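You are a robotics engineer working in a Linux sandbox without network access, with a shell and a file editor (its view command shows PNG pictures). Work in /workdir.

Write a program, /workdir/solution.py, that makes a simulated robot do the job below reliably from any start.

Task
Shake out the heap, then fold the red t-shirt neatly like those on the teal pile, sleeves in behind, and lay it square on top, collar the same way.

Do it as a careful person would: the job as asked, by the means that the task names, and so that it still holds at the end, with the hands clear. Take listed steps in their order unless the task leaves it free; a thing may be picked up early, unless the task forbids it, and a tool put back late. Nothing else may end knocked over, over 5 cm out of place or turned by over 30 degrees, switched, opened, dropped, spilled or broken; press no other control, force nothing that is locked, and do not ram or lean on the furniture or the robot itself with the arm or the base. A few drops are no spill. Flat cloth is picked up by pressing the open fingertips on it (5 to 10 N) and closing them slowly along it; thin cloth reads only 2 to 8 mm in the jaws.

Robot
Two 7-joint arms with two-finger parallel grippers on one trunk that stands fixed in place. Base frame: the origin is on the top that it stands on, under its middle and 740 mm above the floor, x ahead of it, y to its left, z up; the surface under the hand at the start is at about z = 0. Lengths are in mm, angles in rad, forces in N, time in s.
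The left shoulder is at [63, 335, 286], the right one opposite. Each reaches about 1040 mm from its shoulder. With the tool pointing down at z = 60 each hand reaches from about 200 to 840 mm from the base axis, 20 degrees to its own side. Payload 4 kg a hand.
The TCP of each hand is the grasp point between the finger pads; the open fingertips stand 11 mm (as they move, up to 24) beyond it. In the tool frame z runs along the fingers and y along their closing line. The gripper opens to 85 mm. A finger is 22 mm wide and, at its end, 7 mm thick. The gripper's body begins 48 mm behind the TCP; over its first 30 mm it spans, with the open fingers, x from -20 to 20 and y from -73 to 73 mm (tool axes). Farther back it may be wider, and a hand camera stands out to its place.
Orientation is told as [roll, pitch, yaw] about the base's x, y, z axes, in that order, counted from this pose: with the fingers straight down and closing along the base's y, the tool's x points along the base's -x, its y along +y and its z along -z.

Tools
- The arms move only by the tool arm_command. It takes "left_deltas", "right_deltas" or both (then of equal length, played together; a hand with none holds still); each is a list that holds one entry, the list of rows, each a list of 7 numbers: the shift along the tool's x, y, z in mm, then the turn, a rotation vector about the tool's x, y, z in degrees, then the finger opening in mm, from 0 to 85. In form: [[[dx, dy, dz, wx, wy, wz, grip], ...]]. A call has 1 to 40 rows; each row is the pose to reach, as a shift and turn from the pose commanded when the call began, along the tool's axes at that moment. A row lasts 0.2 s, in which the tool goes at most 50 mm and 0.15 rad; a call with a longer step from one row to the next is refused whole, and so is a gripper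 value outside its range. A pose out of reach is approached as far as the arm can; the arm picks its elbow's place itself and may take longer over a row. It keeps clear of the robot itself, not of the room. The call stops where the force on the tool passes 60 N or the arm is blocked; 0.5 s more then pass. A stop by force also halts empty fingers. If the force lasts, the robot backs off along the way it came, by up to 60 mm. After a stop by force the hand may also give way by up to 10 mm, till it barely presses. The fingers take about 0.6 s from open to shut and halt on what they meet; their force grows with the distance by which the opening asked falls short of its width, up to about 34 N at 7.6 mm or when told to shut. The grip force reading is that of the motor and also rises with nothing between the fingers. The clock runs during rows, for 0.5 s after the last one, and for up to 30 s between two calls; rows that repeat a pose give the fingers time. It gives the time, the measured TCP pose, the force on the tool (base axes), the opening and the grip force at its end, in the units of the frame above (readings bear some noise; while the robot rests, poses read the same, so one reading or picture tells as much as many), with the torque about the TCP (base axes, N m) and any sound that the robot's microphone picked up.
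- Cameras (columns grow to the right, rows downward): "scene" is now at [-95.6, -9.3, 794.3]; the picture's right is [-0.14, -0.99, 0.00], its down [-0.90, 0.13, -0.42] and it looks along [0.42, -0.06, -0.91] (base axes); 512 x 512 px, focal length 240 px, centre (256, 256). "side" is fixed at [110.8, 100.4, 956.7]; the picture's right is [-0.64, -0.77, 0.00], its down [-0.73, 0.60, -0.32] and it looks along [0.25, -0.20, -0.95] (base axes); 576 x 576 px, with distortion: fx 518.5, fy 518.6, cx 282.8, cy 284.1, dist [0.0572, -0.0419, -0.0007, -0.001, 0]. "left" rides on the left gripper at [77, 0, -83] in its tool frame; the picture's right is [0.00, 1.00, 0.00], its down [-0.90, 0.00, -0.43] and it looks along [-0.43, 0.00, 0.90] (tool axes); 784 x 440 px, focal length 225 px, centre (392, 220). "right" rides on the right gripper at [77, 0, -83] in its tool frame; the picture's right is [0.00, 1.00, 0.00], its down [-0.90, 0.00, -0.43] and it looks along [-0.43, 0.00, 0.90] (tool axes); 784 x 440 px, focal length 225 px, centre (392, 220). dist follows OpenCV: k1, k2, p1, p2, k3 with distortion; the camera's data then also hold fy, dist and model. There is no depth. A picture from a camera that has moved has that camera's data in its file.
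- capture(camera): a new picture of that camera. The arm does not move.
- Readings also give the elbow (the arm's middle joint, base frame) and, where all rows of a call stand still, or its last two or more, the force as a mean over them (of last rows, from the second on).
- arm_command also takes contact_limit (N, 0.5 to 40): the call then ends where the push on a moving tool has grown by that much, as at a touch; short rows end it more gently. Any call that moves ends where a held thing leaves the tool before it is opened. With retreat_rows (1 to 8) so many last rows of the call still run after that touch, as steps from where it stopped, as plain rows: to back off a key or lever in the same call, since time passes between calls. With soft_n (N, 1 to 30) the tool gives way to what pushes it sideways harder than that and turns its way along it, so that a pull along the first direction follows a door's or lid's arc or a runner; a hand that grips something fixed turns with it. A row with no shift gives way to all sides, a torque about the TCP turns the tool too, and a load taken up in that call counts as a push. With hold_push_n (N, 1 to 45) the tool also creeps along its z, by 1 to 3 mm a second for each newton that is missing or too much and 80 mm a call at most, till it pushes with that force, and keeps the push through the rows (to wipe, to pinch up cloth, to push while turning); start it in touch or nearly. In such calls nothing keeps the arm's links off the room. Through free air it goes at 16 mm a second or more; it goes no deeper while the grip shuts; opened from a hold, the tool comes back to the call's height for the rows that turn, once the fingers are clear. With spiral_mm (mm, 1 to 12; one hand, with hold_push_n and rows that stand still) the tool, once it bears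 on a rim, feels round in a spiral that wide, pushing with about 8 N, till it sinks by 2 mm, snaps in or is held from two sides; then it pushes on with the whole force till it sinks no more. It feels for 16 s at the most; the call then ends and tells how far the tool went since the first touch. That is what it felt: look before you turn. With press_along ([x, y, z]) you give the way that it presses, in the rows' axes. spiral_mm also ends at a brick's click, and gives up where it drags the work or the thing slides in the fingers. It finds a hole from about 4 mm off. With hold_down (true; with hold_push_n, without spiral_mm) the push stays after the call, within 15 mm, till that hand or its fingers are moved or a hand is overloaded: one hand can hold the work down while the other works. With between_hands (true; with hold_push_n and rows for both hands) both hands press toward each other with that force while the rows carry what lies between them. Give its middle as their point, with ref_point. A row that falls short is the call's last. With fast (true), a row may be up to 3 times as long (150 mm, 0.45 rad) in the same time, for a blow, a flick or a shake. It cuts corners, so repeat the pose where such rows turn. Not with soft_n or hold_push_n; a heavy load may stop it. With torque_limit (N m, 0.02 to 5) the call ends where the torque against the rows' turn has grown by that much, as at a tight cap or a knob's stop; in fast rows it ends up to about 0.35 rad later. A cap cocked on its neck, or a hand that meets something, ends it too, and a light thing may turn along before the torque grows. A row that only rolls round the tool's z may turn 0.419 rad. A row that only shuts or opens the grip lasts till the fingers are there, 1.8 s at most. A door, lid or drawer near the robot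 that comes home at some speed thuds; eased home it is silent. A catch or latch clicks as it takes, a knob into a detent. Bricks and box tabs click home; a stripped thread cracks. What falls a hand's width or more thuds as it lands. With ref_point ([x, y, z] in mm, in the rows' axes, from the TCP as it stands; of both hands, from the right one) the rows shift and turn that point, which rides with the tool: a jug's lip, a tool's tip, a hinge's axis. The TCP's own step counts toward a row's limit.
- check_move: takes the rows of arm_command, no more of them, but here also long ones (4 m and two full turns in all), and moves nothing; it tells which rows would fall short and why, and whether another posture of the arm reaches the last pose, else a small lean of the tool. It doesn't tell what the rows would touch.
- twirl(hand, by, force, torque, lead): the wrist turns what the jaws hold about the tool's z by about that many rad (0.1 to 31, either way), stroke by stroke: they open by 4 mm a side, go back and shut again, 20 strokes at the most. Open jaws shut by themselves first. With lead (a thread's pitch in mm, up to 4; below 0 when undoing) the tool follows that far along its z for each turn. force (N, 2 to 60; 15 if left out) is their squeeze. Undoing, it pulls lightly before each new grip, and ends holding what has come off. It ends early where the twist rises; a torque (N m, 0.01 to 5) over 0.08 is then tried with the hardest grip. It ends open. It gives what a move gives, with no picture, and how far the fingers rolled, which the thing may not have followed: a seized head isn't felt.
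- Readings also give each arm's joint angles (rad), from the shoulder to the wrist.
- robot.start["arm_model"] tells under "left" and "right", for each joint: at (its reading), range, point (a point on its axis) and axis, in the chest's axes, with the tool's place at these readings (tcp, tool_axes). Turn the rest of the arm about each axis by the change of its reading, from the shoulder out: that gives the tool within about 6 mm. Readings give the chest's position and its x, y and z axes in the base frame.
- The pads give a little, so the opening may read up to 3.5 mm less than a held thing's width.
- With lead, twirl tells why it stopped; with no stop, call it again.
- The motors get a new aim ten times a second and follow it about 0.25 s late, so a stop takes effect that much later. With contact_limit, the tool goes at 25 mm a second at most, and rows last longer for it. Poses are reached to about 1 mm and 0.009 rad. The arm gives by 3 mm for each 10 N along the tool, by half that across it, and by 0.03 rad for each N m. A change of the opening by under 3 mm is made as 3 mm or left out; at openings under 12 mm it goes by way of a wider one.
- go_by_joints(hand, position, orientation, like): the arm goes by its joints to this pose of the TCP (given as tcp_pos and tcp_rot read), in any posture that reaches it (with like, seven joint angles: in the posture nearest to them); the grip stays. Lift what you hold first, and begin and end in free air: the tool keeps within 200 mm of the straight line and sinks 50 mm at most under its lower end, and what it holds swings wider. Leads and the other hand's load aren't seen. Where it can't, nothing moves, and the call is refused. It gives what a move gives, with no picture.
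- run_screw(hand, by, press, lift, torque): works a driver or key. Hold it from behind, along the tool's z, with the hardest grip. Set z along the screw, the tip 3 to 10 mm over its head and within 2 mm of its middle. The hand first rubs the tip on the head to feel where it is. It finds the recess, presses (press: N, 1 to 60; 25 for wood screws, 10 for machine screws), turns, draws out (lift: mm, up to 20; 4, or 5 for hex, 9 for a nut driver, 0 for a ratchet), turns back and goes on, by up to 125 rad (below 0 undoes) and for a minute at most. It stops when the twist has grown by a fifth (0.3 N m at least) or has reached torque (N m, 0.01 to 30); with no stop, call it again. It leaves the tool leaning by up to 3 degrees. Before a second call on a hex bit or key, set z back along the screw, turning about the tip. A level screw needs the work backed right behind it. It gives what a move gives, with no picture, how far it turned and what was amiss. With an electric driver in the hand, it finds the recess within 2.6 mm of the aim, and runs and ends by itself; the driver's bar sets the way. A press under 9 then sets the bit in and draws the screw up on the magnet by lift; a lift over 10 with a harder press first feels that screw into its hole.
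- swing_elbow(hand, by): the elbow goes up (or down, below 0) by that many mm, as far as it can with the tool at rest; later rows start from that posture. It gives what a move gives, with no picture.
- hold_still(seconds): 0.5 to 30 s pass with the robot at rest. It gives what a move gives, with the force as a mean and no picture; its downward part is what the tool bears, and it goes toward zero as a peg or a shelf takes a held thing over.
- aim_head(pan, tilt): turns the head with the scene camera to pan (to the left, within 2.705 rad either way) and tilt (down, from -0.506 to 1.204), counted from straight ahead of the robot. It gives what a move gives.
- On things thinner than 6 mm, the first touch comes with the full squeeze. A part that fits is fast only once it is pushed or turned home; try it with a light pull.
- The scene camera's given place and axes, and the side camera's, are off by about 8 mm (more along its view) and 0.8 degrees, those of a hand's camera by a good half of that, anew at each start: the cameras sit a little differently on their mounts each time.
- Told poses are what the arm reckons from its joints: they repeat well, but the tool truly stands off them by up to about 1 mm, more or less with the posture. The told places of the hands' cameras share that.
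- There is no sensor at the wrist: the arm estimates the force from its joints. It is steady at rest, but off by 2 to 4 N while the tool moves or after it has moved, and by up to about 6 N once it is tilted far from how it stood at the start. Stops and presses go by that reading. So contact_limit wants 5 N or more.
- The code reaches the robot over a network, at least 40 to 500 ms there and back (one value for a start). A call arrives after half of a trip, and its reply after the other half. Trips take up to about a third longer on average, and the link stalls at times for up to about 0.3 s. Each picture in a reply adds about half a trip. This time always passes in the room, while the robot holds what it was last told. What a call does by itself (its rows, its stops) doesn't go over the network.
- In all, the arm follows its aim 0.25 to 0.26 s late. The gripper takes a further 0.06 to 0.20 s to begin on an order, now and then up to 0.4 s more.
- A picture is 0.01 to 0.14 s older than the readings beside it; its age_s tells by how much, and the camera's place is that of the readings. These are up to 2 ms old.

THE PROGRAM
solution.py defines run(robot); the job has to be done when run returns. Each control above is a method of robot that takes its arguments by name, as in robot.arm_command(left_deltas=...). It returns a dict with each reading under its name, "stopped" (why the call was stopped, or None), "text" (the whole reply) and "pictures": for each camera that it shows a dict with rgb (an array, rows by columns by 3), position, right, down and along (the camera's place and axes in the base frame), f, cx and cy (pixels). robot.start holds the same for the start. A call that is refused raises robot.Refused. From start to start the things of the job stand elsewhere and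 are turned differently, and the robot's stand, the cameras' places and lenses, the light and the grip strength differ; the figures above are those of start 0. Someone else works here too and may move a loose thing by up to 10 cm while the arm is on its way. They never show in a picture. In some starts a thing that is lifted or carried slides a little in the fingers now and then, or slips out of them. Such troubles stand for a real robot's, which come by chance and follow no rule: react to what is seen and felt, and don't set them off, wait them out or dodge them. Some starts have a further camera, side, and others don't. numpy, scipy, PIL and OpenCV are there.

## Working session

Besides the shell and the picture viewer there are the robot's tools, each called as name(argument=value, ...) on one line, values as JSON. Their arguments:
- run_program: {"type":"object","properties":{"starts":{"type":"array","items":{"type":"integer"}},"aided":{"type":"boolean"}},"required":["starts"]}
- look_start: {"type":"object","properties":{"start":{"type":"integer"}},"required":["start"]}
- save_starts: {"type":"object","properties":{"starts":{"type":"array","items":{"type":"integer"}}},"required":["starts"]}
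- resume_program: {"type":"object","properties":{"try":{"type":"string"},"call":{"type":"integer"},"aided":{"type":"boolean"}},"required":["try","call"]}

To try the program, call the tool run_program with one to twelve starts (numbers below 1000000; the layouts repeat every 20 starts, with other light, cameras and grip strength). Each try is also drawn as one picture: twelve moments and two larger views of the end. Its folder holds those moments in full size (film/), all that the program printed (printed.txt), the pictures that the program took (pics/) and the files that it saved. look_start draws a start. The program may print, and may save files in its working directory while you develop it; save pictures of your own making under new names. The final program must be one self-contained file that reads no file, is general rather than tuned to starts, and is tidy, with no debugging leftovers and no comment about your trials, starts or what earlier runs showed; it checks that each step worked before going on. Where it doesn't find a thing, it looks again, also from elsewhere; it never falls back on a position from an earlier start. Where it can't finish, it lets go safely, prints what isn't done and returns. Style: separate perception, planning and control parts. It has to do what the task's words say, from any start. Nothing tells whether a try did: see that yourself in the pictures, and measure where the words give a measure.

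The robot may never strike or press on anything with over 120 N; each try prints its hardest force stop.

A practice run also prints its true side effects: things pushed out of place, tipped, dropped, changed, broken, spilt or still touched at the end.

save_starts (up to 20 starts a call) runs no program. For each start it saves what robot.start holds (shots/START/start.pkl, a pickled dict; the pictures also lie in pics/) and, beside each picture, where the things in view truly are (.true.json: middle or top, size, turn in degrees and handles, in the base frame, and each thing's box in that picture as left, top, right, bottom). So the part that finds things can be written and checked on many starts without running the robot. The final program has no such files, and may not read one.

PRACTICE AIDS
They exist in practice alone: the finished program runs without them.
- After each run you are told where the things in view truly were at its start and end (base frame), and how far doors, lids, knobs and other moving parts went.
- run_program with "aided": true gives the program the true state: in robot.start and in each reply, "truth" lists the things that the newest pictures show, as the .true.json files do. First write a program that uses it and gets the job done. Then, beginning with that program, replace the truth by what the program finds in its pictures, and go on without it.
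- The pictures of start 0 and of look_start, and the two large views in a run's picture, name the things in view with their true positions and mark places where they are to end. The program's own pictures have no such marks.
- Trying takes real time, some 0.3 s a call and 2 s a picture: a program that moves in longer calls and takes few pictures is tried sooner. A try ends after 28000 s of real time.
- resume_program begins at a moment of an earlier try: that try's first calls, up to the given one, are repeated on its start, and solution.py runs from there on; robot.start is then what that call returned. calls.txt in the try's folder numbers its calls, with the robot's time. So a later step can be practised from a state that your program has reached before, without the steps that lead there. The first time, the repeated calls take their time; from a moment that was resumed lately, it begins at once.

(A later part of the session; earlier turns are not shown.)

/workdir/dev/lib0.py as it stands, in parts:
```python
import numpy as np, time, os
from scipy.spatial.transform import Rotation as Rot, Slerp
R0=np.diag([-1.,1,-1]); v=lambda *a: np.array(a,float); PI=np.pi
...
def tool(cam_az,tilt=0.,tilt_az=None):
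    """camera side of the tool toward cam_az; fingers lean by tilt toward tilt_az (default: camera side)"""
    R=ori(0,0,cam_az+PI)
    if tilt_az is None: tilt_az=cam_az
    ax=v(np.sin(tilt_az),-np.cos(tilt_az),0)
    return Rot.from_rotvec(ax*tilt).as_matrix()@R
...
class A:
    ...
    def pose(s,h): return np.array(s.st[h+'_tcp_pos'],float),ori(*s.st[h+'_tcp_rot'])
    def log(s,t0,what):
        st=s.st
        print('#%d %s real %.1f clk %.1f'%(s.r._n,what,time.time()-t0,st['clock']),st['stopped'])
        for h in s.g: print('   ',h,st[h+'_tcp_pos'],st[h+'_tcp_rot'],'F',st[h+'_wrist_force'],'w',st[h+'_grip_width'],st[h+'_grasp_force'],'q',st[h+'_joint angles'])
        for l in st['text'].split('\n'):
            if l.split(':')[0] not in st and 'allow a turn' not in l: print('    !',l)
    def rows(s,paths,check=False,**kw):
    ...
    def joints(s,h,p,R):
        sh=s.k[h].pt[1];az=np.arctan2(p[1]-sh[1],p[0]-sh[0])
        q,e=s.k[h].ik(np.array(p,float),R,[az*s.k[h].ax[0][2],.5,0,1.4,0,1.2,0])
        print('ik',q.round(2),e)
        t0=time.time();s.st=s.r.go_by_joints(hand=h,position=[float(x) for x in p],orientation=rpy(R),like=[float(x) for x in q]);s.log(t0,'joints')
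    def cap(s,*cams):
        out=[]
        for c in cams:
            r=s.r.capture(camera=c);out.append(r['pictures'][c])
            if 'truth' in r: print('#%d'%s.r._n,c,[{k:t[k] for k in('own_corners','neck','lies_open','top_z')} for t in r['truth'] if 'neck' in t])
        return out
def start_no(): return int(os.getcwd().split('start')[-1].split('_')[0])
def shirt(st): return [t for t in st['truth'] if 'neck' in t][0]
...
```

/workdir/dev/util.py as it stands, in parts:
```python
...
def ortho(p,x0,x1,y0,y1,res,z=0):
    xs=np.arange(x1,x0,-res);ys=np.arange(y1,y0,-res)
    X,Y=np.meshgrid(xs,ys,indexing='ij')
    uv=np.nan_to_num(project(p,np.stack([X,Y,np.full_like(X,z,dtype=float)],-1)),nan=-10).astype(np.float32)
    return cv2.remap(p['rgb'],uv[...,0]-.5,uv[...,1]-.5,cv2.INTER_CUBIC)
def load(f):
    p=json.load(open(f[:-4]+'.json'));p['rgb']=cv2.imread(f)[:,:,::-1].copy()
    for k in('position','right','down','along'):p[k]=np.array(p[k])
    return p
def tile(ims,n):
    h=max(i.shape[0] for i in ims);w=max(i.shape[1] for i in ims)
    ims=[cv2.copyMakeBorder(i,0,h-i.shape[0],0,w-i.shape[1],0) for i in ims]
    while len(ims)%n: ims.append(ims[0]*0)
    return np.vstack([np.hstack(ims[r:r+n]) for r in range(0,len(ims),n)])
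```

View /workdir/tmp/o2.jpg

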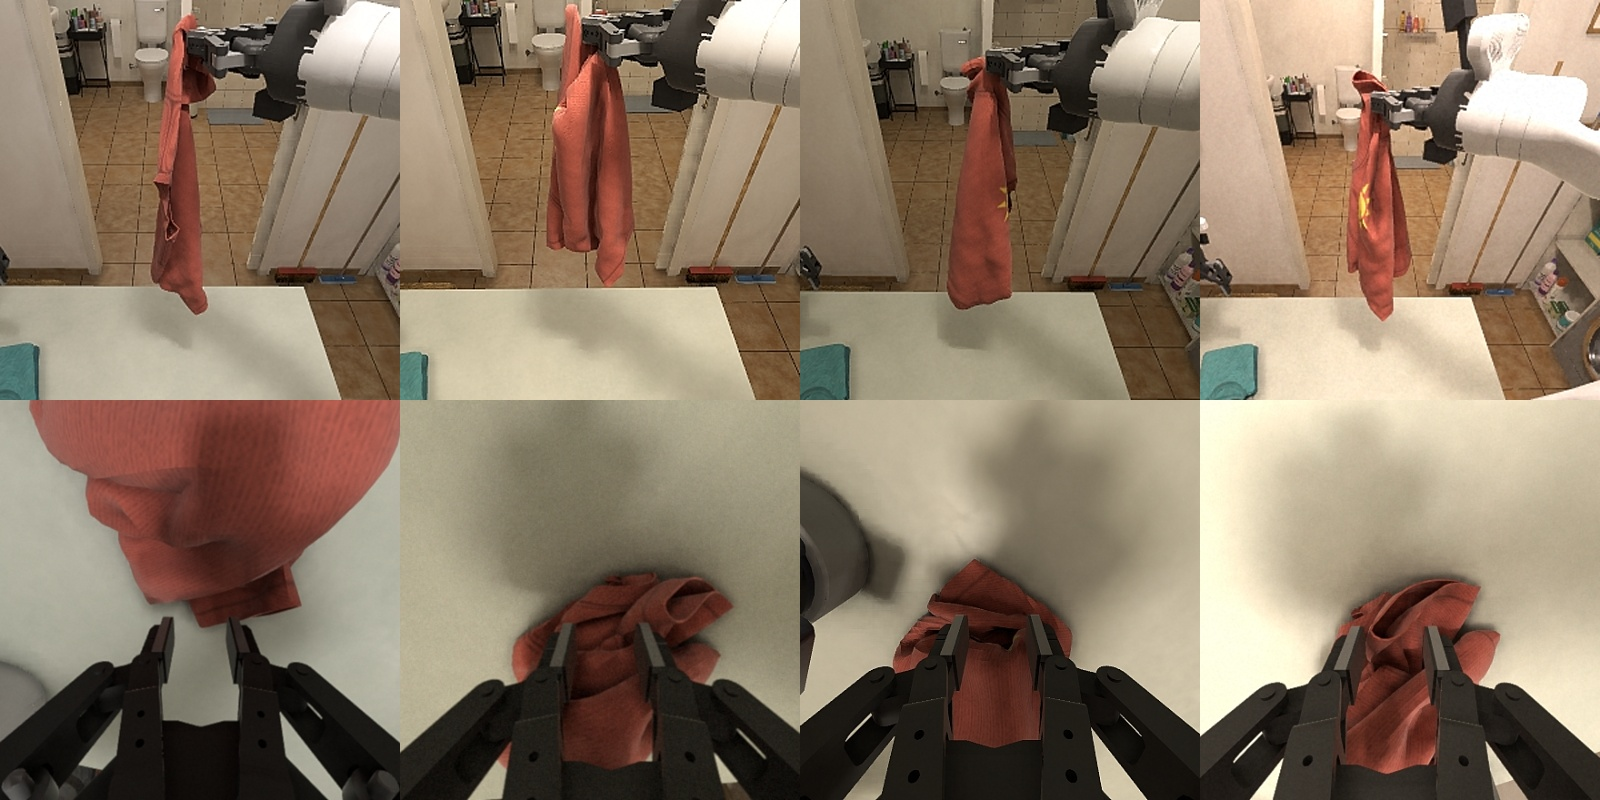

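```bash
cd /workdir; python3 - <<'EOF'
s=open('dev/lib0.py').read()
s=s.replace("import numpy as np, time, os\n","import numpy as np, time, os, cv2\nfrom util import ortho\n_f=open('log.txt','w')\ndef print(*a):\n    _f.write(' '.join(str(x) for x in a)+'\\n');_f.flush()\n")
s=s.replace("""        print('#%d %s real %.1f clk %.1f'%(s.r._n,what,time.time()-t0,st['clock']),st['stopped'])
        for h in s.g: print('   ',h,st[h+'_tcp_pos'],st[h+'_tcp_rot'],'F',st[h+'_wrist_force'],'w',st[h+'_grip_width'],st[h+'_grasp_force'],'q',st[h+'_joint angles'])
""","""        print('#%d %s real %.1f clk %.1f'%(s.r._n-1,what,time.time()-t0,st['clock']),st['stopped'] or '',*['%s %s F%s w%s/%s'%(h[0],[round(x) for x in st[h+'_tcp_pos']],[round(x) for x in st[h+'_wrist_force']],st[h+'_grip_width'],st[h+'_grasp_force']) for h in s.g])
""")
s=s.replace("if 'truth' in r: print(","s.t=([t for t in r.get('truth',[]) if 'neck' in t]+[getattr(s,'t',None)])[0]\n            if 'truth' in r and c==cams[0]: print(")
s=s.replace("        print('ik',q.round(2),e)\n","")
s+='''
SH={'left':v(63,335),'right':v(63,-335)}
def azim(u): return np.arctan2(u[1],u[0])
def unit(u): return u/np.linalg.norm(u)
def out_az(h,p): return azim(np.array(p[:2])-SH[h])
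def pick_az(h,p,az,pref=None):
    o=out_az(h,p) if pref is None else pref
    return (az-o+PI/2)%PI-PI/2+o
def red(rgb):
    f=rgb.astype(np.float32)+1;R,G,B=f[...,0],f[...,1],f[...,2]
    return ((R>1.6*G)&(R>1.6*B)&(G<1.45*B)&(R>40))|((R>1.9*B)&(G>1.7*B)&(G>.7*R))
def blob(pic,z=5):
    im=ortho(pic,0,740,-470,470,2.,z);m=red(im).astype(np.uint8)
    m=cv2.morphologyEx(m,cv2.MORPH_OPEN,np.ones((3,3)))
    n,l,st,_=cv2.connectedComponentsWithStats(m);k=1+np.argmax(st[1:,4])
    r,c=np.nonzero(l==k);return np.c_[740-2.*r,470-2.*c]
def path(a,h,way,n):
    """way: list of (p,R,g); n rows per leg"""
    p0,Q=a.pose(h);out=[]
    for (p,R,g),m in zip(way,n):
        w=Rot.from_matrix(Q.T@R).as_rotvec()
        out+=[(p0+(p-p0)*k/m,Q@Rot.from_rotvec(w*k/m).as_matrix(),g) for k in range(1,m+1)];p0,Q=p,R
    return out
def route(a,ways,step=48,**kw):
    n=None
    for h,way in ways.items():
        p0,Q=a.pose(h);m=[]
        for p,R,g in way:
            m.append(max(1,int(np.ceil(np.linalg.norm(p-p0)/step)),int(np.ceil(Rot.from_matrix(Q.T@R).magnitude()/(.14*step/48)))));p0,Q=p,R
        n=m if n is None else np.maximum(n,m)
    P={h:path(a,h,w,n) for h,w in ways.items()};N=sum(n)
    for i in range(0,N,40): a.rows({h:p[i:i+40] for h,p in P.items()},**kw)
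def pinch(a,T,mode,w=35):
    route(a,{h:[(v(*p,110),R,w),(v(*p,30),R,w)] for h,(p,R) in T.items()})
    if mode==0: a.rows({h:[(*a.pose(h),g) for g in (w,w,w*.55,0)] for h in T},hold_push_n=7)
    elif mode==1: a.rows({h:[(*a.pose(h),g) for g in (w,0)] for h in T},hold_push_n=7)
    else:
        P={}
        for h,(p,R) in T.items():
            F=a.st[h+'_wrist_force'][2];z=a.pose(h)[0][2]
            dz=-6 if F<3 else -(8-F)/3.3
            q=v(*p,z+dz)
            P[h]=[(q+v(0,0,.6*(k%2)),R,g) for k,g in enumerate((w,w,w*.8,w*.6,w*.4,w*.2,0,0))]
        a.rows(P)
'''
open('dev/lib0.py','w').write(s)
EOF
cat > solution.py <<'EOF'
import sys; sys.path.insert(0,'/workdir/dev')
from lib0 import *
def run(robot):
    print('begin',time.time())
    a=A(robot);n=start_no();mode=[0,3,4,5,6,7,10,12,14,15,16,17].index(n)%3
    t=shirt(robot.start)
    robot.aim_head(pan=0,tilt=0.95)
    a.joints('left',v(420,400,330),tool(0))
    a.joints('right',v(350,-100,300),tool(1.0))
    c=np.array(t['centre'][:2])
    p=max((np.array(x[:2]) for x in t['own_corners']),key=lambda p:np.linalg.norm(p-c))
    u=unit(c-p);p=p+u*18
    R=tool(pick_az('right',p,azim(u)))
    pinch(a,{'right':(p,R)},mode)
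    R=tool(0.6)
    route(a,{'right':[(v(p[0]+60,p[1],200),a.pose('right')[1],0),(v(420,170,530),tool(.9,.5),0)]})
    route(a,{'right':[(v(420,170,470),tool(.9,.5),0),(v(420,-50,200),tool(.6,.2),0),(v(420,-280,60),tool(.2),0)]})
    pic,=a.cap('scene');B=blob(pic)
    d=np.linalg.norm(B-v(420,-280),axis=1);p=B[d>d.max()-6].mean(0)
    u=unit(B[np.linalg.norm(B-p,axis=1)<40].mean(0)-p);p=p+u*16
    L=np.linalg.norm(p-v(420,-280));print('L',L,p)
    pinch(a,{'left':(p,tool(pick_az('left',p,azim(u),.3)))},mode)
    Rl=a.pose('left')[1];Rr=a.pose('right')[1];y=L/2
    route(a,{'left':[(v(420,y-30,350),Rl,0),(v(540,y-30,330),Rl,0)],'right':[(v(420,-y-30,350),Rr,0),(v(540,-y-30,330),Rr,0)]})
    a.cap('scene')
    route(a,{'left':[(v(540,y-30,260),Rl,0),(v(400,y-30,90),Rl,0),(v(260,y-30,35),Rl,0),(v(260,y-30,35),Rl,40),(v(260,y-30,35),Rl,40)],'right':[(v(540,-y-30,260),Rr,0),(v(400,-y-30,90),Rr,0),(v(260,-y-30,35),Rr,0),(v(260,-y-30,35),Rr,40),(v(260,-y-30,35),Rr,40)]})
    route(a,{'left':[(v(260,y-30,150),Rl,85),(v(430,330,380),tool(0),85)],'right':[(v(260,-y-30,150),Rr,85),(v(430,-200,380),tool(0),85)]})
    a.cap('scene','right','left')
    t=a.t
    H=sorted((np.array(x[:2]) for x in t['own_corners'][:2]),key=lambda p:-p[1]);c=np.array(t['centre'][:2])
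    T={}
    for h,p in zip(('left','right'),H):
        u=unit(c-p);p=p+u*20;T[h]=(p,tool(pick_az(h,p,azim(u),.5 if h=='left' else -.5)))
    pinch(a,T,mode)
    y=120
    Rl=Rr=tool(0)
    route(a,{'left':[(v(*T['left'][0],200),T['left'][1],0),(v(400,y-30,450),Rl,0)],'right':[(v(*T['right'][0],200),T['right'][1],0),(v(400,-y-30,450),Rr,0)]})
    a.rows({h:[(a.pose(h)[0]+v(d,0,0),a.pose(h)[1],0) for d in (60,60,-60,-60,60,60,-60,-60,0)] for h in a.g},fast=True)
    a.cap('scene')
    route(a,{h:[(v(570,yy,400),Rl,0),(v(400,yy,150),Rl,0),(v(200,yy,35),Rl,0),(v(200,yy,35),Rl,40),(v(200,yy,35),Rl,40)] for h,yy in(('left',y-30),('right',-y-30))})
    route(a,{'left':[(v(200,y-30,150),Rl,85),(v(430,330,380),tool(0),85)],'right':[(v(200,-y-30,150),Rr,85),(v(430,-200,380),tool(0),85)]})
    a.cap('scene','right','left')
    print('end',time.time())
EOF
```

```text
(no output)
```

run_program(starts=[0,3,4,5,6,7,10,12,14,15,16,17], aided=true)

```text
start 0: the program ran to its end; ended at 78 s after 27 calls; force stops 0; side effects: none; picture: runs/006_start0/film.png
truly, at the start (base frame, mm): small red t-shirt middle [196.0, -40.0, 33.0], its own corners (two of the hem, then the upper outer ends) [[121.0, -44.0, 2.0], [182.0, -39.0, 2.0], [236.0, -142.0, 1.0], [141.0, 30.0, 1.0]], the middle of its top edge [279.0, -53.0, 9.0], 19% lying open
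truly, at the end (base frame, mm): small red t-shirt middle [258.0, -125.0, 15.0], its own corners (two of the hem, then the upper outer ends) [[206.0, 89.0, 8.0], [216.0, -157.0, 25.0], [372.0, -227.0, 9.0], [355.0, -171.0, 21.0]], the middle of its top edge [330.0, -142.0, 20.0], 30% lying open; folded teal t-shirt middle [342.0, 458.0, 31.0], turned 103.0 degrees; folded teal t-shirt middle [343.0, 448.0, 10.0], turned 101.0 degrees

start 3: the program ran to its end; ended at 82 s after 27 calls; force stops 0; side effects: none; picture: runs/006_start3/film.png
truly, at the start (base frame, mm): small red t-shirt middle [184.0, -60.0, 33.0], its own corners (two of the hem, then the upper outer ends) [[259.0, -56.0, 2.0], [198.0, -61.0, 2.0], [144.0, 42.0, 1.0], [239.0, -130.0, 1.0]], the middle of its top edge [101.0, -47.0, 9.0], 20% lying open
truly, at the end (base frame, mm): small red t-shirt middle [337.0, -68.0, 11.0], its own corners (two of the hem, then the upper outer ends) [[212.0, 80.0, 10.0], [392.0, 92.0, 2.0], [507.0, -165.0, 7.0], [353.0, -103.0, 46.0]], the middle of its top edge [394.0, -147.0, 18.0], 55% lying open; folded teal t-shirt middle [334.0, 429.0, 31.0], turned 110.0 degrees; folded teal t-shirt middle [337.0, 424.0, 10.0], turned 108.0 degrees

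start 4: the program ran to its end; ended at 92 s after 27 calls; force stops 0; side effects: none; picture: runs/006_start4/film.png
truly, at the start (base frame, mm): small red t-shirt middle [196.0, -40.0, 33.0], its own corners (two of the hem, then the upper outer ends) [[121.0, -44.0, 2.0], [182.0, -39.0, 2.0], [236.0, -142.0, 1.0], [141.0, 30.0, 1.0]], the middle of its top edge [279.0, -53.0, 9.0], 19% lying open; folded teal t-shirt middle [335.0, 443.0, 31.0], turned 99.0 degrees; folded teal t-shirt middle [335.0, 435.0, 10.0], turned 96.0 degrees
truly, at the end (base frame, mm): small red t-shirt middle [321.0, -73.0, 11.0], its own corners (two of the hem, then the upper outer ends) [[210.0, 100.0, 6.0], [372.0, 79.0, 2.0], [470.0, -133.0, 6.0], [335.0, -100.0, 40.0]], the middle of its top edge [377.0, -147.0, 20.0], 53% lying open; folded teal t-shirt middle [335.0, 443.0, 31.0], turned 99.0 degrees; folded teal t-shirt middle [335.0, 435.0, 10.0], turned 96.0 degrees

start 5: the program ran to its end; ended at 86 s after 27 calls; force stops 0; side effects: none; picture: runs/006_start5/film.png
truly, at the start (base frame, mm): small red t-shirt middle [196.0, -40.0, 33.0], its own corners (two of the hem, then the upper outer ends) [[121.0, -44.0, 2.0], [182.0, -39.0, 2.0], [236.0, -142.0, 1.0], [141.0, 30.0, 1.0]], the middle of its top edge [279.0, -53.0, 9.0], 19% lying open; folded teal t-shirt middle [343.0, 419.0, 31.0], turned 72.0 degrees; folded teal t-shirt middle [344.0, 414.0, 10.0], turned 69.0 degrees
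truly, at the end (base frame, mm): small red t-shirt middle [288.0, -98.0, 10.0], its own corners (two of the hem, then the upper outer ends) [[208.0, 111.0, 5.0], [423.0, 65.0, 8.0], [468.0, -174.0, 3.0], [329.0, -127.0, 11.0]], the middle of its top edge [329.0, -223.0, 7.0], 55% lying open; folded teal t-shirt middle [343.0, 419.0, 31.0], turned 72.0 degrees; folded teal t-shirt middle [344.0, 414.0, 10.0], turned 69.0 degrees

start 6: the program ran to its end; ended at 84 s after 27 calls; force stops 0; side effects: none; picture: runs/006_start6/film.png
truly, at the start (base frame, mm): small red t-shirt middle [184.0, -60.0, 33.0], its own corners (two of the hem, then the upper outer ends) [[259.0, -56.0, 2.0], [198.0, -61.0, 2.0], [144.0, 42.0, 1.0], [239.0, -130.0, 1.0]], the middle of its top edge [101.0, -47.0, 9.0], 20% lying open
truly, at the end (base frame, mm): small red t-shirt middle [317.0, -63.0, 11.0], its own corners (two of the hem, then the upper outer ends) [[219.0, 108.0, 41.0], [353.0, 114.0, 2.0], [526.0, -134.0, 9.0], [319.0, -77.0, 35.0]], the middle of its top edge [407.0, -130.0, 7.0], 54% lying open; folded teal t-shirt middle [341.0, 444.0, 31.0], turned 86.0 degrees; folded teal t-shirt middle [343.0, 445.0, 10.0], turned 83.0 degrees

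start 7: the program ran to its end; ended at 78 s after 27 calls; force stops 0; side effects: none; picture: runs/006_start7/film.png
truly, at the start (base frame, mm): small red t-shirt middle [196.0, -40.0, 33.0], its own corners (two of the hem, then the upper outer ends) [[121.0, -44.0, 2.0], [182.0, -39.0, 2.0], [236.0, -142.0, 1.0], [141.0, 30.0, 1.0]], the middle of its top edge [279.0, -53.0, 9.0], 19% lying open; folded teal t-shirt middle [344.0, 374.0, 31.0], turned 118.0 degrees; folded teal t-shirt middle [348.0, 376.0, 10.0], turned 115.0 degrees
truly, at the end (base frame, mm): small red t-shirt middle [319.0, -31.0, 9.0], its own corners (two of the hem, then the upper outer ends) [[269.0, 71.0, 20.0], [271.0, -135.0, 24.0], [423.0, -189.0, 27.0], [403.0, 187.0, 5.0]], the middle of its top edge [477.0, -48.0, 8.0], 65% lying open; folded teal t-shirt middle [344.0, 374.0, 31.0], turned 118.0 degrees; folded teal t-shirt middle [348.0, 376.0, 10.0], turned 115.0 degrees

start 10: the program ran to its end; ended at 82 s after 27 calls; force stops 0; side effects: none; picture: runs/006_start10/film.png
truly, at the start (base frame, mm): small red t-shirt middle [196.0, -40.0, 33.0], its own corners (two of the hem, then the upper outer ends) [[121.0, -44.0, 2.0], [182.0, -39.0, 2.0], [236.0, -142.0, 1.0], [141.0, 30.0, 1.0]], the middle of its top edge [279.0, -53.0, 9.0], 19% lying open; folded teal t-shirt middle [356.0, 338.0, 31.0], turned 70.0 degrees; folded teal t-shirt middle [358.0, 331.0, 10.0], turned 67.0 degrees
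truly, at the end (base frame, mm): small red t-shirt middle [275.0, -86.0, 15.0], its own corners (two of the hem, then the upper outer ends) [[208.0, 111.0, 15.0], [390.0, 72.0, 6.0], [308.0, -181.0, 3.0], [357.0, -160.0, 44.0]], the middle of its top edge [355.0, -145.0, 23.0], 42% lying open; folded teal t-shirt middle [356.0, 338.0, 31.0], turned 70.0 degrees; folded teal t-shirt middle [358.0, 331.0, 10.0], turned 67.0 degrees

start 12: the program ran to its end; ended at 77 s after 27 calls; force stops 0; side effects: none; picture: runs/006_start12/film.png
truly, at the start (base frame, mm): small red t-shirt middle [184.0, -60.0, 33.0], its own corners (two of the hem, then the upper outer ends) [[259.0, -56.0, 2.0], [198.0, -61.0, 2.0], [144.0, 42.0, 1.0], [239.0, -130.0, 1.0]], the middle of its top edge [101.0, -47.0, 9.0], 20% lying open; folded teal t-shirt middle [351.0, 407.0, 31.0], turned 118.0 degrees
truly, at the end (base frame, mm): small red t-shirt middle [370.0, 81.0, 17.0], its own corners (two of the hem, then the upper outer ends) [[239.0, 122.0, 31.0], [332.0, 162.0, 2.0], [323.0, 5.0, 2.0], [493.0, 202.0, 4.0]], the middle of its top edge [447.0, 20.0, 8.0], 35% lying open; folded teal t-shirt middle [351.0, 407.0, 31.0], turned 118.0 degrees; folded teal t-shirt middle [355.0, 409.0, 10.0], turned 115.0 degrees

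start 14: the program ran to its end; ended at 90 s after 27 calls; force stops 0; side effects: none; picture: runs/006_start14/film.png
truly, at the start (base frame, mm): small red t-shirt middle [184.0, -60.0, 33.0], its own corners (two of the hem, then the upper outer ends) [[259.0, -56.0, 2.0], [198.0, -61.0, 2.0], [144.0, 42.0, 1.0], [239.0, -130.0, 1.0]], the middle of its top edge [101.0, -47.0, 9.0], 20% lying open; folded teal t-shirt middle [347.0, 346.0, 31.0], turned 64.0 degrees; folded teal t-shirt middle [349.0, 337.0, 10.0], turned 61.0 degrees
truly, at the end (base frame, mm): small red t-shirt middle [354.0, 81.0, 19.0], its own corners (two of the hem, then the upper outer ends) [[208.0, 74.0, 25.0], [428.0, 49.0, 47.0], [282.0, 104.0, 9.0], [397.0, 96.0, 60.0]], the middle of its top edge [462.0, 95.0, 2.0], 26% lying open; folded teal t-shirt middle [347.0, 346.0, 31.0], turned 64.0 degrees; folded teal t-shirt middle [349.0, 337.0, 10.0], turned 61.0 degrees

start 15: the program ran to its end; ended at 79 s after 27 calls; force stops 0; side effects: none; picture: runs/006_start15/film.png
truly, at the start (base frame, mm): small red t-shirt middle [196.0, -40.0, 33.0], its own corners (two of the hem, then the upper outer ends) [[121.0, -44.0, 2.0], [182.0, -39.0, 2.0], [236.0, -142.0, 1.0], [141.0, 30.0, 1.0]], the middle of its top edge [279.0, -53.0, 9.0], 19% lying open
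truly, at the end (base frame, mm): small red t-shirt middle [307.0, -75.0, 14.0], its own corners (two of the hem, then the upper outer ends) [[221.0, 98.0, 6.0], [355.0, 81.0, 2.0], [340.0, -168.0, 4.0], [341.0, -97.0, 51.0]], the middle of its top edge [385.0, -173.0, 30.0], 49% lying open; folded teal t-shirt middle [334.0, 411.0, 31.0], turned 97.0 degrees; folded teal t-shirt middle [334.0, 403.0, 10.0], turned 95.0 degrees

start 16: the program ran to its end; ended at 79 s after 27 calls; force stops 0; side effects: none; picture: runs/006_start16/film.png
truly, at the start (base frame, mm): small red t-shirt middle [184.0, -60.0, 33.0], its own corners (two of the hem, then the upper outer ends) [[259.0, -56.0, 2.0], [198.0, -61.0, 2.0], [144.0, 42.0, 1.0], [239.0, -130.0, 1.0]], the middle of its top edge [101.0, -47.0, 9.0], 20% lying open
truly, at the end (base frame, mm): small red t-shirt middle [302.0, -78.0, 15.0], its own corners (two of the hem, then the upper outer ends) [[204.0, 94.0, 13.0], [298.0, 34.0, 1.0], [292.0, -140.0, 7.0], [365.0, -94.0, 56.0]], the middle of its top edge [385.0, -176.0, 14.0], 44% lying open; folded teal t-shirt middle [352.0, 387.0, 31.0], turned 107.0 degrees; folded teal t-shirt middle [353.0, 380.0, 10.0], turned 104.0 degrees

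start 17: the program ran to its end; ended at 75 s after 27 calls; force stops 0; side effects: none; picture: runs/006_start17/film.png
truly, at the start (base frame, mm): small red t-shirt middle [196.0, -40.0, 33.0], its own corners (two of the hem, then the upper outer ends) [[121.0, -44.0, 2.0], [182.0, -39.0, 2.0], [236.0, -142.0, 1.0], [141.0, 30.0, 1.0]], the middle of its top edge [279.0, -53.0, 9.0], 19% lying open
truly, at the end (base frame, mm): small red t-shirt middle [376.0, -28.0, 6.0], its own corners (two of the hem, then the upper outer ends) [[242.0, 222.0, 2.0], [456.0, 12.0, 5.0], [269.0, -262.0, 6.0], [513.0, 90.0, 1.0]], the middle of its top edge [493.0, -151.0, 4.0], 63% lying open; folded teal t-shirt middle [351.0, 417.0, 31.0], turned 64.0 degrees; folded teal t-shirt middle [353.0, 409.0, 10.0], turned 61.0 degrees
```

```bash
cd /workdir; grep -E "^(begin|end)" runs/006*/log.txt | cut -c1-170 | paste - -; cat runs/006_start4/log.txt | cut -c1-200
```

```text
runs/006_start0/log.txt:begin 1798397527.789395	runs/006_start0/log.txt:end 1798398226.933938
runs/006_start10/log.txt:begin 1798397496.1996608	runs/006_start10/log.txt:end 1798398210.7364876
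runs/006_start12/log.txt:begin 1798397529.1591702	runs/006_start12/log.txt:end 1798398188.176865
runs/006_start14/log.txt:begin 1798397496.064215	runs/006_start14/log.txt:end 1798398255.390863
runs/006_start15/log.txt:begin 1798397533.2962027	runs/006_start15/log.txt:end 1798398189.337725
runs/006_start16/log.txt:begin 1798397495.8233452	runs/006_start16/log.txt:end 1798398116.934783
runs/006_start17/log.txt:begin 1798397529.9319718	runs/006_start17/log.txt:end 1798397968.6698184
runs/006_start3/log.txt:begin 1798397495.7744055	runs/006_start3/log.txt:end 1798398125.5221996
runs/006_start4/log.txt:begin 1798397529.8330107	runs/006_start4/log.txt:end 1798398241.7472236
runs/006_start5/log.txt:begin 1798397495.3437402	runs/006_start5/log.txt:end 1798398234.2862902
runs/006_start6/log.txt:begin 1798397496.266645	runs/006_start6/log.txt:end 1798398165.3059187
runs/006_start7/log.txt:begin 1798397531.9200978	runs/006_start7/log.txt:end 1798398144.0604258
begin 1798397529.8330107
#2 joints real 7.0 clk 9.0  l [420, 400, 330] F[0, -2, 1] w85.2/0.0 r [444, -313, 257] F[0, 0, 0] w85.2/0.1
#3 joints real 7.4 clk 15.7  l [420, 400, 330] F[0, -2, 1] w85.2/0.0 r [350, -100, 300] F[-1, -2, 0] w85.2/0.1
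#4 rows 9 real 7.9 clk 18.5  l [420, 400, 330] F[0, -2, 1] w85.2/0.1 r [228, -124, 31] F[-1, 0, 1] w35.2/0.0
#5 rows 8 real 52.7 clk 21.9  l [420, 400, 330] F[0, -2, 1] w85.2/0.1 r [231, -125, 27] F[-2, -1, 7] w3.2/23.5
#6 rows 14 real 51.6 clk 25.7  l [420, 400, 330] F[0, -2, 1] w85.2/0.0 r [420, 173, 526] F[-2, -1, -1] w3.2/22.5
#7 rows 16 real 49.8 clk 29.8  l [420, 400, 330] F[0, -2, 1] w85.2/0.1 r [419, -281, 60] F[-2, 0, 1] w3.2/22.5
#9 scene [{'own_corners': [[347.0, 182.0, 2.0], [465.0, -36.0, 2.0], [412.0, -283.0, 43.0], [473.0, 121.0, 13.0]], 'neck': [476.0, -76.0, 21.0], 'lies_open': 0.38, 'top_z': 49.0}]
L 446.5075713739849 [351.31144239 161.19258079]
#9 rows 15 real 44.2 clk 34.5  l [352, 161, 29] F[0, 0, 1] w34.8/0.0 r [420, -280, 60] F[-2, 0, 0] w3.2/23.1
#10 rows 8 real 43.5 clk 38.2  l [351, 161, 26] F[-1, -2, 6] w3.6/22.8 r [420, -280, 60] F[-2, 0, 0] w3.2/22.6
#11 rows 10 real 41.7 clk 41.5  l [542, 193, 327] F[0, 0, 2] w3.6/22.4 r [540, -252, 329] F[-2, 0, 0] w3.2/23.2
#13 scene [{'own_corners': [[536.0, 216.0, 305.0], [542.0, -2.0, 95.0], [531.0, -254.0, 313.0], [544.0, 67.0, 6.0]], 'neck': [569.0, -171.0, 108.0], 'lies_open': 0.17, 'top_z': 318.0}]
#13 rows 13 real 38.6 clk 45.5  l [259, 194, 36] F[0, -1, 0] w3.6/22.9 r [281, -255, 44] F[-1, -1, 0] w3.2/22.9
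#14 rows 16 real 18.6 clk 49.6  l [430, 330, 380] F[0, 1, 1] w85.2/0.1 r [430, -198, 379] F[-1, -1, 0] w85.2/0.0
#16 scene [{'own_corners': [[255.0, 218.0, 3.0], [454.0, 6.0, 11.0], [278.0, -279.0, 6.0], [531.0, 79.0, 1.0]], 'neck': [498.0, -166.0, 2.0], 'lies_open': 0.65, 'top_z': 25.0}]
#18 rows 17 real 6.9 clk 55.7  l [263, 200, 30] F[0, -2, 3] w35.6/0.0 r [437, -3, 30] F[-1, 0, 1] w35.2/0.0
#19 rows 8 real 183.7 clk 69.0  l [265, 200, 25] F[1, -2, 3] w3.6/20.7 r [437, -4, 29] F[-4, 0, 7] w6.8/5.0
#20 rows 19 real 47.1 clk 73.7  l [400, 88, 448] F[-1, -1, 2] w3.6/21.1 r [399, -148, 447] F[-1, 0, 0] w2.0/22.7
#21 rows 9 real 23.5 clk 77.2  l [399, 88, 448] F[-2, -2, 1] w3.6/20.1 r [399, -148, 447] F[-2, 0, 0] w2.0/22.8
#23 scene [{'own_corners': [[413.0, 87.0, 430.0], [322.0, 78.0, 159.0], [318.0, -179.0, 107.0], [456.0, -108.0, 305.0]], 'neck': [384.0, -155.0, 228.0], 'lies_open': 0.23, 'top_z': 443.0}]
#23 rows 18 real 54.0 clk 86.7  l [201, 90, 36] F[2, -1, 1] w39.6/0.1 r [202, -151, 35] F[-1, -1, 0] w40.0/0.1
#24 rows 12 real 7.7 clk 90.2  l [428, 330, 380] F[-2, -1, 0] w84.8/0.1 r [430, -202, 379] F[-2, 1, 0] w85.2/0.0
#26 scene [{'own_corners': [[210.0, 100.0, 6.0], [372.0, 79.0, 2.0], [470.0, -133.0, 6.0], [335.0, -100.0, 40.0]], 'neck': [377.0, -147.0, 20.0], 'lies_open': 0.53, 'top_z': 49.0}]
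end 1798398241.7472236
```

```bash
cd /workdir; cat > dev/show.py <<'EOF'
import sys;sys.path.insert(0,'/workdir/dev')
from util import *
run,cam,idx=sys.argv[1],sys.argv[2],int(sys.argv[3])
res=float(sys.argv[4]) if len(sys.argv)>4 else 1.5
ims=[]
for d in sorted(glob.glob(f'/workdir/runs/{run}_start*'),key=lambda s:int(s.split('start')[-1].split('_')[0])):
    fs=sorted(glob.glob(f'{d}/pics/*_{cam}.png'))
    im=ortho(load(fs[idx]),130,650,-360,300,res,5)[:,:,::-1].copy()
    cv2.putText(im,d.split('start')[-1],(5,25),0,.8,(255,0,0),2);ims.append(im)
cv2.imwrite('/workdir/tmp/o.jpg',tile(ims,4))
EOF
python3 dev/show.py 006 right 1; grep -h -E "^#(5|10|19|20) " runs/006_start{0,3,4,5,6,7,10,12,14,15,16,17}/log.txt | cut -c1-130
```

```text
#5 rows 4 real 36.9 clk 22.9  l [421, 400, 330] F[0, -2, 0] w85.2/0.0 r [230, -125, 27] F[0, 0, 6] w3.3/26.6
#10 rows 4 real 35.0 clk 36.0  l [362, 144, 28] F[-2, -1, 8] w3.9/21.2 r [420, -281, 60] F[0, 0, 0] w3.3/25.2
#19 rows 4 real 102.7 clk 57.5  l [259, 191, 26] F[-3, 0, 8] w3.9/33.5 r [428, 9, 28] F[0, 1, 7] w5.7/22.2
#20 rows 19 real 98.1 clk 62.0  l [402, 86, 445] F[-3, 0, 1] w3.9/33.7 r [401, -149, 447] F[0, 1, -2] w4.5/33.7
#5 rows 2 real 26.0 clk 23.2  l [420, 400, 330] F[2, 0, 0] w85.2/0.0 r [151, 26, 26] F[1, 0, 7] w3.6/17.1
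#10 rows 2 real 26.1 clk 37.6  l [375, 164, 26] F[0, 0, 6] w2.8/20.9 r [418, -279, 60] F[-1, 1, 0] w3.2/17.3
#19 rows 2 real 74.0 clk 64.2  l [263, 201, 26] F[2, 1, 7] w3.2/21.3 r [409, -22, 28] F[1, 0, 7] w2.4/6.8
#20 rows 18 real 45.5 clk 68.6  l [402, 89, 447] F[0, 1, -2] w3.2/22.0 r [400, -151, 447] F[2, 2, -1] w2.0/5.3
#5 rows 8 real 52.7 clk 21.9  l [420, 400, 330] F[0, -2, 1] w85.2/0.1 r [231, -125, 27] F[-2, -1, 7] w3.2/23.5
#10 rows 8 real 43.5 clk 38.2  l [351, 161, 26] F[-1, -2, 6] w3.6/22.8 r [420, -280, 60] F[-2, 0, 0] w3.2/22.6
#19 rows 8 real 183.7 clk 69.0  l [265, 200, 25] F[1, -2, 3] w3.6/20.7 r [437, -4, 29] F[-4, 0, 7] w6.8/5.0
#20 rows 19 real 47.1 clk 73.7  l [400, 88, 448] F[-1, -1, 2] w3.6/21.1 r [399, -148, 447] F[-1, 0, 0] w2.0/22.7
#5 rows 4 real 28.0 clk 20.3  l [420, 400, 330] F[1, -2, -2] w85.2/0.1 r [230, -124, 27] F[0, 0, 8] w3.2/41.9
#10 rows 4 real 91.0 clk 39.2  l [359, 150, 26] F[1, -2, 6] w5.2/8.8 r [419, -279, 59] F[0, 1, 0] w3.2/41.5
#19 rows 4 real 149.1 clk 67.3  l [271, 188, 27] F[1, -3, 6] w4.4/41.8 r [445, 6, 28] F[-1, 1, 7] w3.2/14.5
#20 rows 19 real 52.0 clk 71.8  l [401, 87, 446] F[-2, -4, -2] w4.4/42.2 r [400, -146, 449] F[0, 3, 0] w2.8/11.7
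#5 rows 2 real 65.9 clk 26.0  l [420, 400, 330] F[2, 0, 0] w85.2/0.0 r [151, 28, 27] F[1, 1, 7] w2.4/28.1
#10 rows 2 real 29.5 clk 40.8  l [453, 146, 24] F[-1, 0, 6] w2.4/27.4 r [421, -278, 58] F[-2, 0, -1] w2.4/27.4
#19 rows 2 real 88.2 clk 64.8  l [292, 173, 27] F[-2, -1, 8] w4.4/27.6 r [372, 35, 30] F[1, 1, 7] w6.8/7.0
#20 rows 18 real 73.0 clk 69.6  l [398, 86, 447] F[1, -7, 0] w4.0/27.7 r [400, -146, 447] F[-2, 8, -1] w2.0/27.6
#5 rows 8 real 102.0 clk 28.2  l [421, 400, 330] F[1, -1, 2] w85.2/0.0 r [230, -125, 26] F[1, -1, 9] w3.6/15.3
#10 rows 8 real 39.5 clk 42.9  l [476, 134, 26] F[0, -2, 4] w3.2/36.9 r [420, -279, 60] F[1, 0, 1] w3.2/14.5
#19 rows 8 real 46.6 clk 59.2  l [499, 113, 28] F[1, -3, 7] w3.6/29.7 r [500, -152, 28] F[2, 1, 6] w2.0/36.8
#20 rows 11 real 32.6 clk 62.2  l [403, 91, 447] F[-1, -2, 1] w3.2/29.5 r [399, -149, 447] F[0, 0, 0] w2.0/36.8
#5 rows 4 real 33.7 clk 21.2  l [420, 400, 330] F[-1, -2, 0] w85.2/0.1 r [230, -125, 26] F[-2, 0, 7] w2.9/26.7
#10 rows 4 real 38.7 clk 35.8  l [340, 151, 26] F[1, -1, 6] w4.0/26.7 r [422, -280, 61] F[0, 0, 0] w2.9/26.7
#19 rows 4 real 109.2 clk 62.4  l [268, 166, 27] F[1, 0, 7] w6.4/13.6 r [415, 6, 29] F[-3, 3, 6] w3.6/26.9
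#20 rows 19 real 66.3 clk 66.9  l [403, 83, 447] F[-1, -12, -1] w8.1/18.2 r [397, -144, 448] F[-3, 14, -2] w3.6/26.5
#5 rows 2 real 57.1 clk 23.1  l [420, 400, 330] F[0, -2, 2] w85.3/0.1 r [151, 26, 27] F[0, 0, 7] w2.5/22.7
#10 rows 2 real 77.6 clk 40.2  l [476, 124, 28] F[2, 1, 7] w6.1/7.3 r [420, -280, 60] F[-1, 2, -1] w2.5/22.7
#19 rows 2 real 37.5 clk 61.7  l [282, 183, 29] F[0, 4, 8] w4.3/22.6 r [333, 60, 30] F[-3, 1, 6] w6.1/17.6
#20 rows 18 real 73.8 clk 65.9  l [397, 77, 448] F[1, -19, -1] w6.8/22.3 r [397, -139, 450] F[-1, 25, -1] w7.6/21.8
#5 rows 8 real 47.8 clk 23.1  l [420, 400, 330] F[1, 0, 0] w85.0/0.0 r [151, 25, 27] F[1, 0, 5] w3.1/36.2
#10 rows 8 real 103.0 clk 42.2  l [438, 125, 29] F[1, 0, 7] w7.3/6.6 r [419, -280, 61] F[1, 0, 0] w2.8/35.4
#19 rows 8 real 130.9 clk 67.9  l [314, 164, 29] F[-2, -1, 13] w2.4/35.9 r [336, 29, 28] F[0, 1, 10] w8.0/15.1
#20 rows 17 real 70.6 clk 71.9 stopped in row 16 (right hand): the held thing left the tool; the commanded pose is now the measure
#5 rows 4 real 52.4 clk 23.8  l [420, 400, 330] F[-1, -2, 2] w85.2/0.0 r [230, -126, 27] F[0, 1, 6] w3.6/18.1
#10 rows 4 real 32.0 clk 37.7  l [369, 162, 26] F[-1, -1, 6] w3.9/19.9 r [420, -281, 62] F[1, 0, -1] w3.3/18.1
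#19 rows 4 real 100.2 clk 62.4  l [280, 179, 28] F[-1, 1, 7] w7.5/2.8 r [444, -3, 28] F[-1, 2, 7] w3.3/4.6
#20 rows 19 real 65.9 clk 66.7  l [400, 89, 448] F[-1, -3, 2] w4.5/20.0 r [400, -150, 447] F[0, 3, 0] w2.4/3.3
#5 rows 2 real 75.2 clk 23.7  l [420, 400, 330] F[1, -2, 0] w85.2/0.0 r [152, 26, 27] F[3, 1, 7] w8.4/2.2
#10 rows 2 real 67.8 clk 40.9  l [416, 170, 27] F[0, 0, 8] w3.9/3.0 r [420, -281, 61] F[1, 0, 1] w3.3/15.9
#19 rows 2 real 36.2 clk 61.9  l [267, 208, 27] F[0, 0, 7] w3.9/19.7 r [406, -9, 30] F[2, -1, 7] w2.7/20.0
#20 rows 18 real 47.3 clk 66.2  l [401, 89, 448] F[1, -1, 0] w3.6/19.6 r [402, -150, 447] F[2, 2, -2] w2.7/20.1
#5 rows 8 real 47.6 clk 21.5  l [420, 400, 330] F[1, 1, -2] w85.2/0.1 r [229, -125, 27] F[0, -2, 8] w3.2/24.5
#10 rows 8 real 41.4 clk 36.8  l [373, 145, 27] F[3, 2, 2] w3.6/26.0 r [421, -280, 60] F[0, -2, 0] w3.2/24.5
#19 rows 8 real 16.9 clk 55.9  l [253, 204, 38] F[0, 2, 1] w35.6/0.0 r [438, 3, 27] F[-1, -2, 9] w34.8/0.3
#20 rows 19 real 12.1 clk 60.2  l [401, 91, 450] F[3, 1, 0] w0.0/20.5 r [401, -149, 446] F[0, -3, -1] w0.0/22.9
```

View /workdir/tmp/o.jpg

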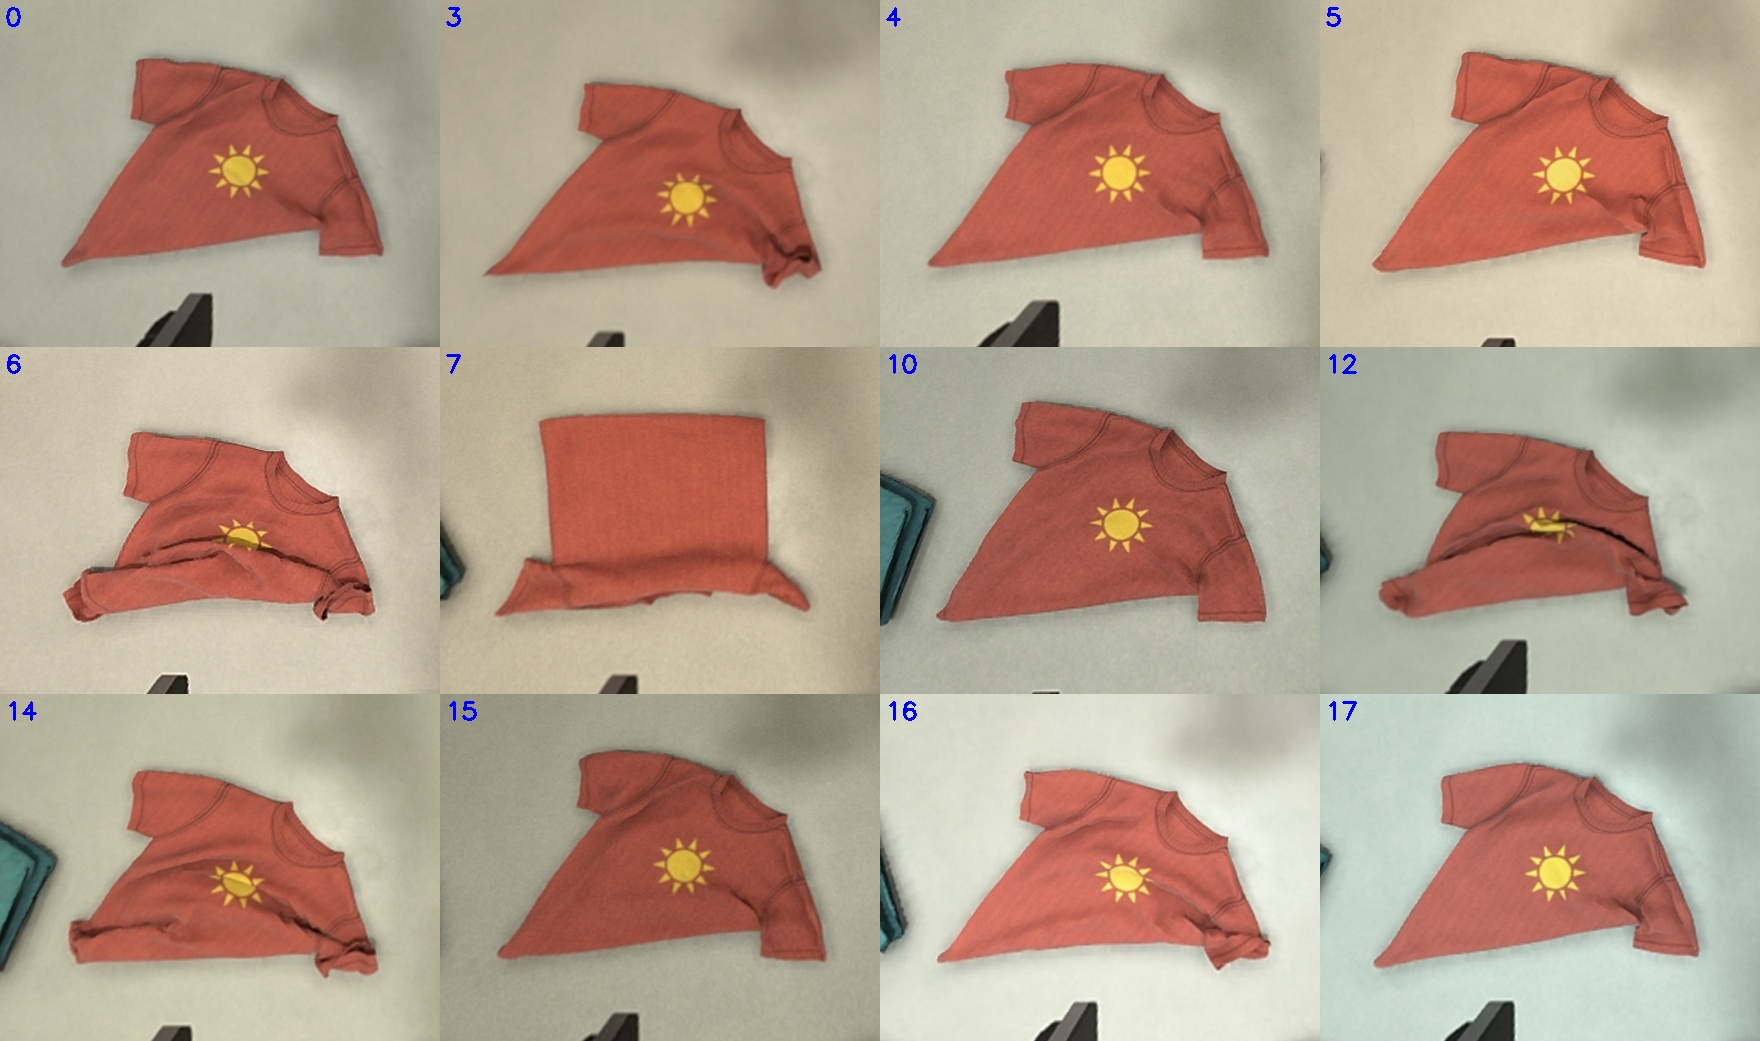

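```bash
cd /workdir; grep -h -E "^    !" runs/006_start*/log.txt | cut -c1-220 | sort | uniq -c | sort -rn | head -20; grep -A2 "^#19" runs/006_start17/log.txt | cut -c1-300;  grep -h "^#20" runs/006_start14/log.txt; python3 -c "
import sys;sys.path.insert(0,'dev')
from util import *
a=ortho(load(sorted(glob.glob('runs/006_start5/pics/*_right.png'))[1]),220,600,-320,260,.6,3)[:,:,::-1]
cv2.imwrite('tmp/o.jpg',a)
"
```

```text
#19 rows 8 real 16.9 clk 55.9  l [253, 204, 38] F[0, 2, 1] w35.6/0.0 r [438, 3, 27] F[-1, -2, 9] w34.8/0.3
#20 rows 19 real 12.1 clk 60.2  l [401, 91, 450] F[3, 1, 0] w0.0/20.5 r [401, -149, 446] F[0, -3, -1] w0.0/22.9
#21 rows 9 real 4.3 clk 63.4  l [400, 91, 449] F[1, 2, -1] w0.0/20.8 r [400, -149, 446] F[-1, 0, 0] w0.0/23.1
#20 rows 17 real 70.6 clk 71.9 stopped in row 16 (right hand): the held thing left the tool; the commanded pose is now the measured one l [389, 101, 413] F[0, 1, -2] w2.1/36.1 r [392, -129, 413] F[0, 0, 0] w0.0/28.9
```

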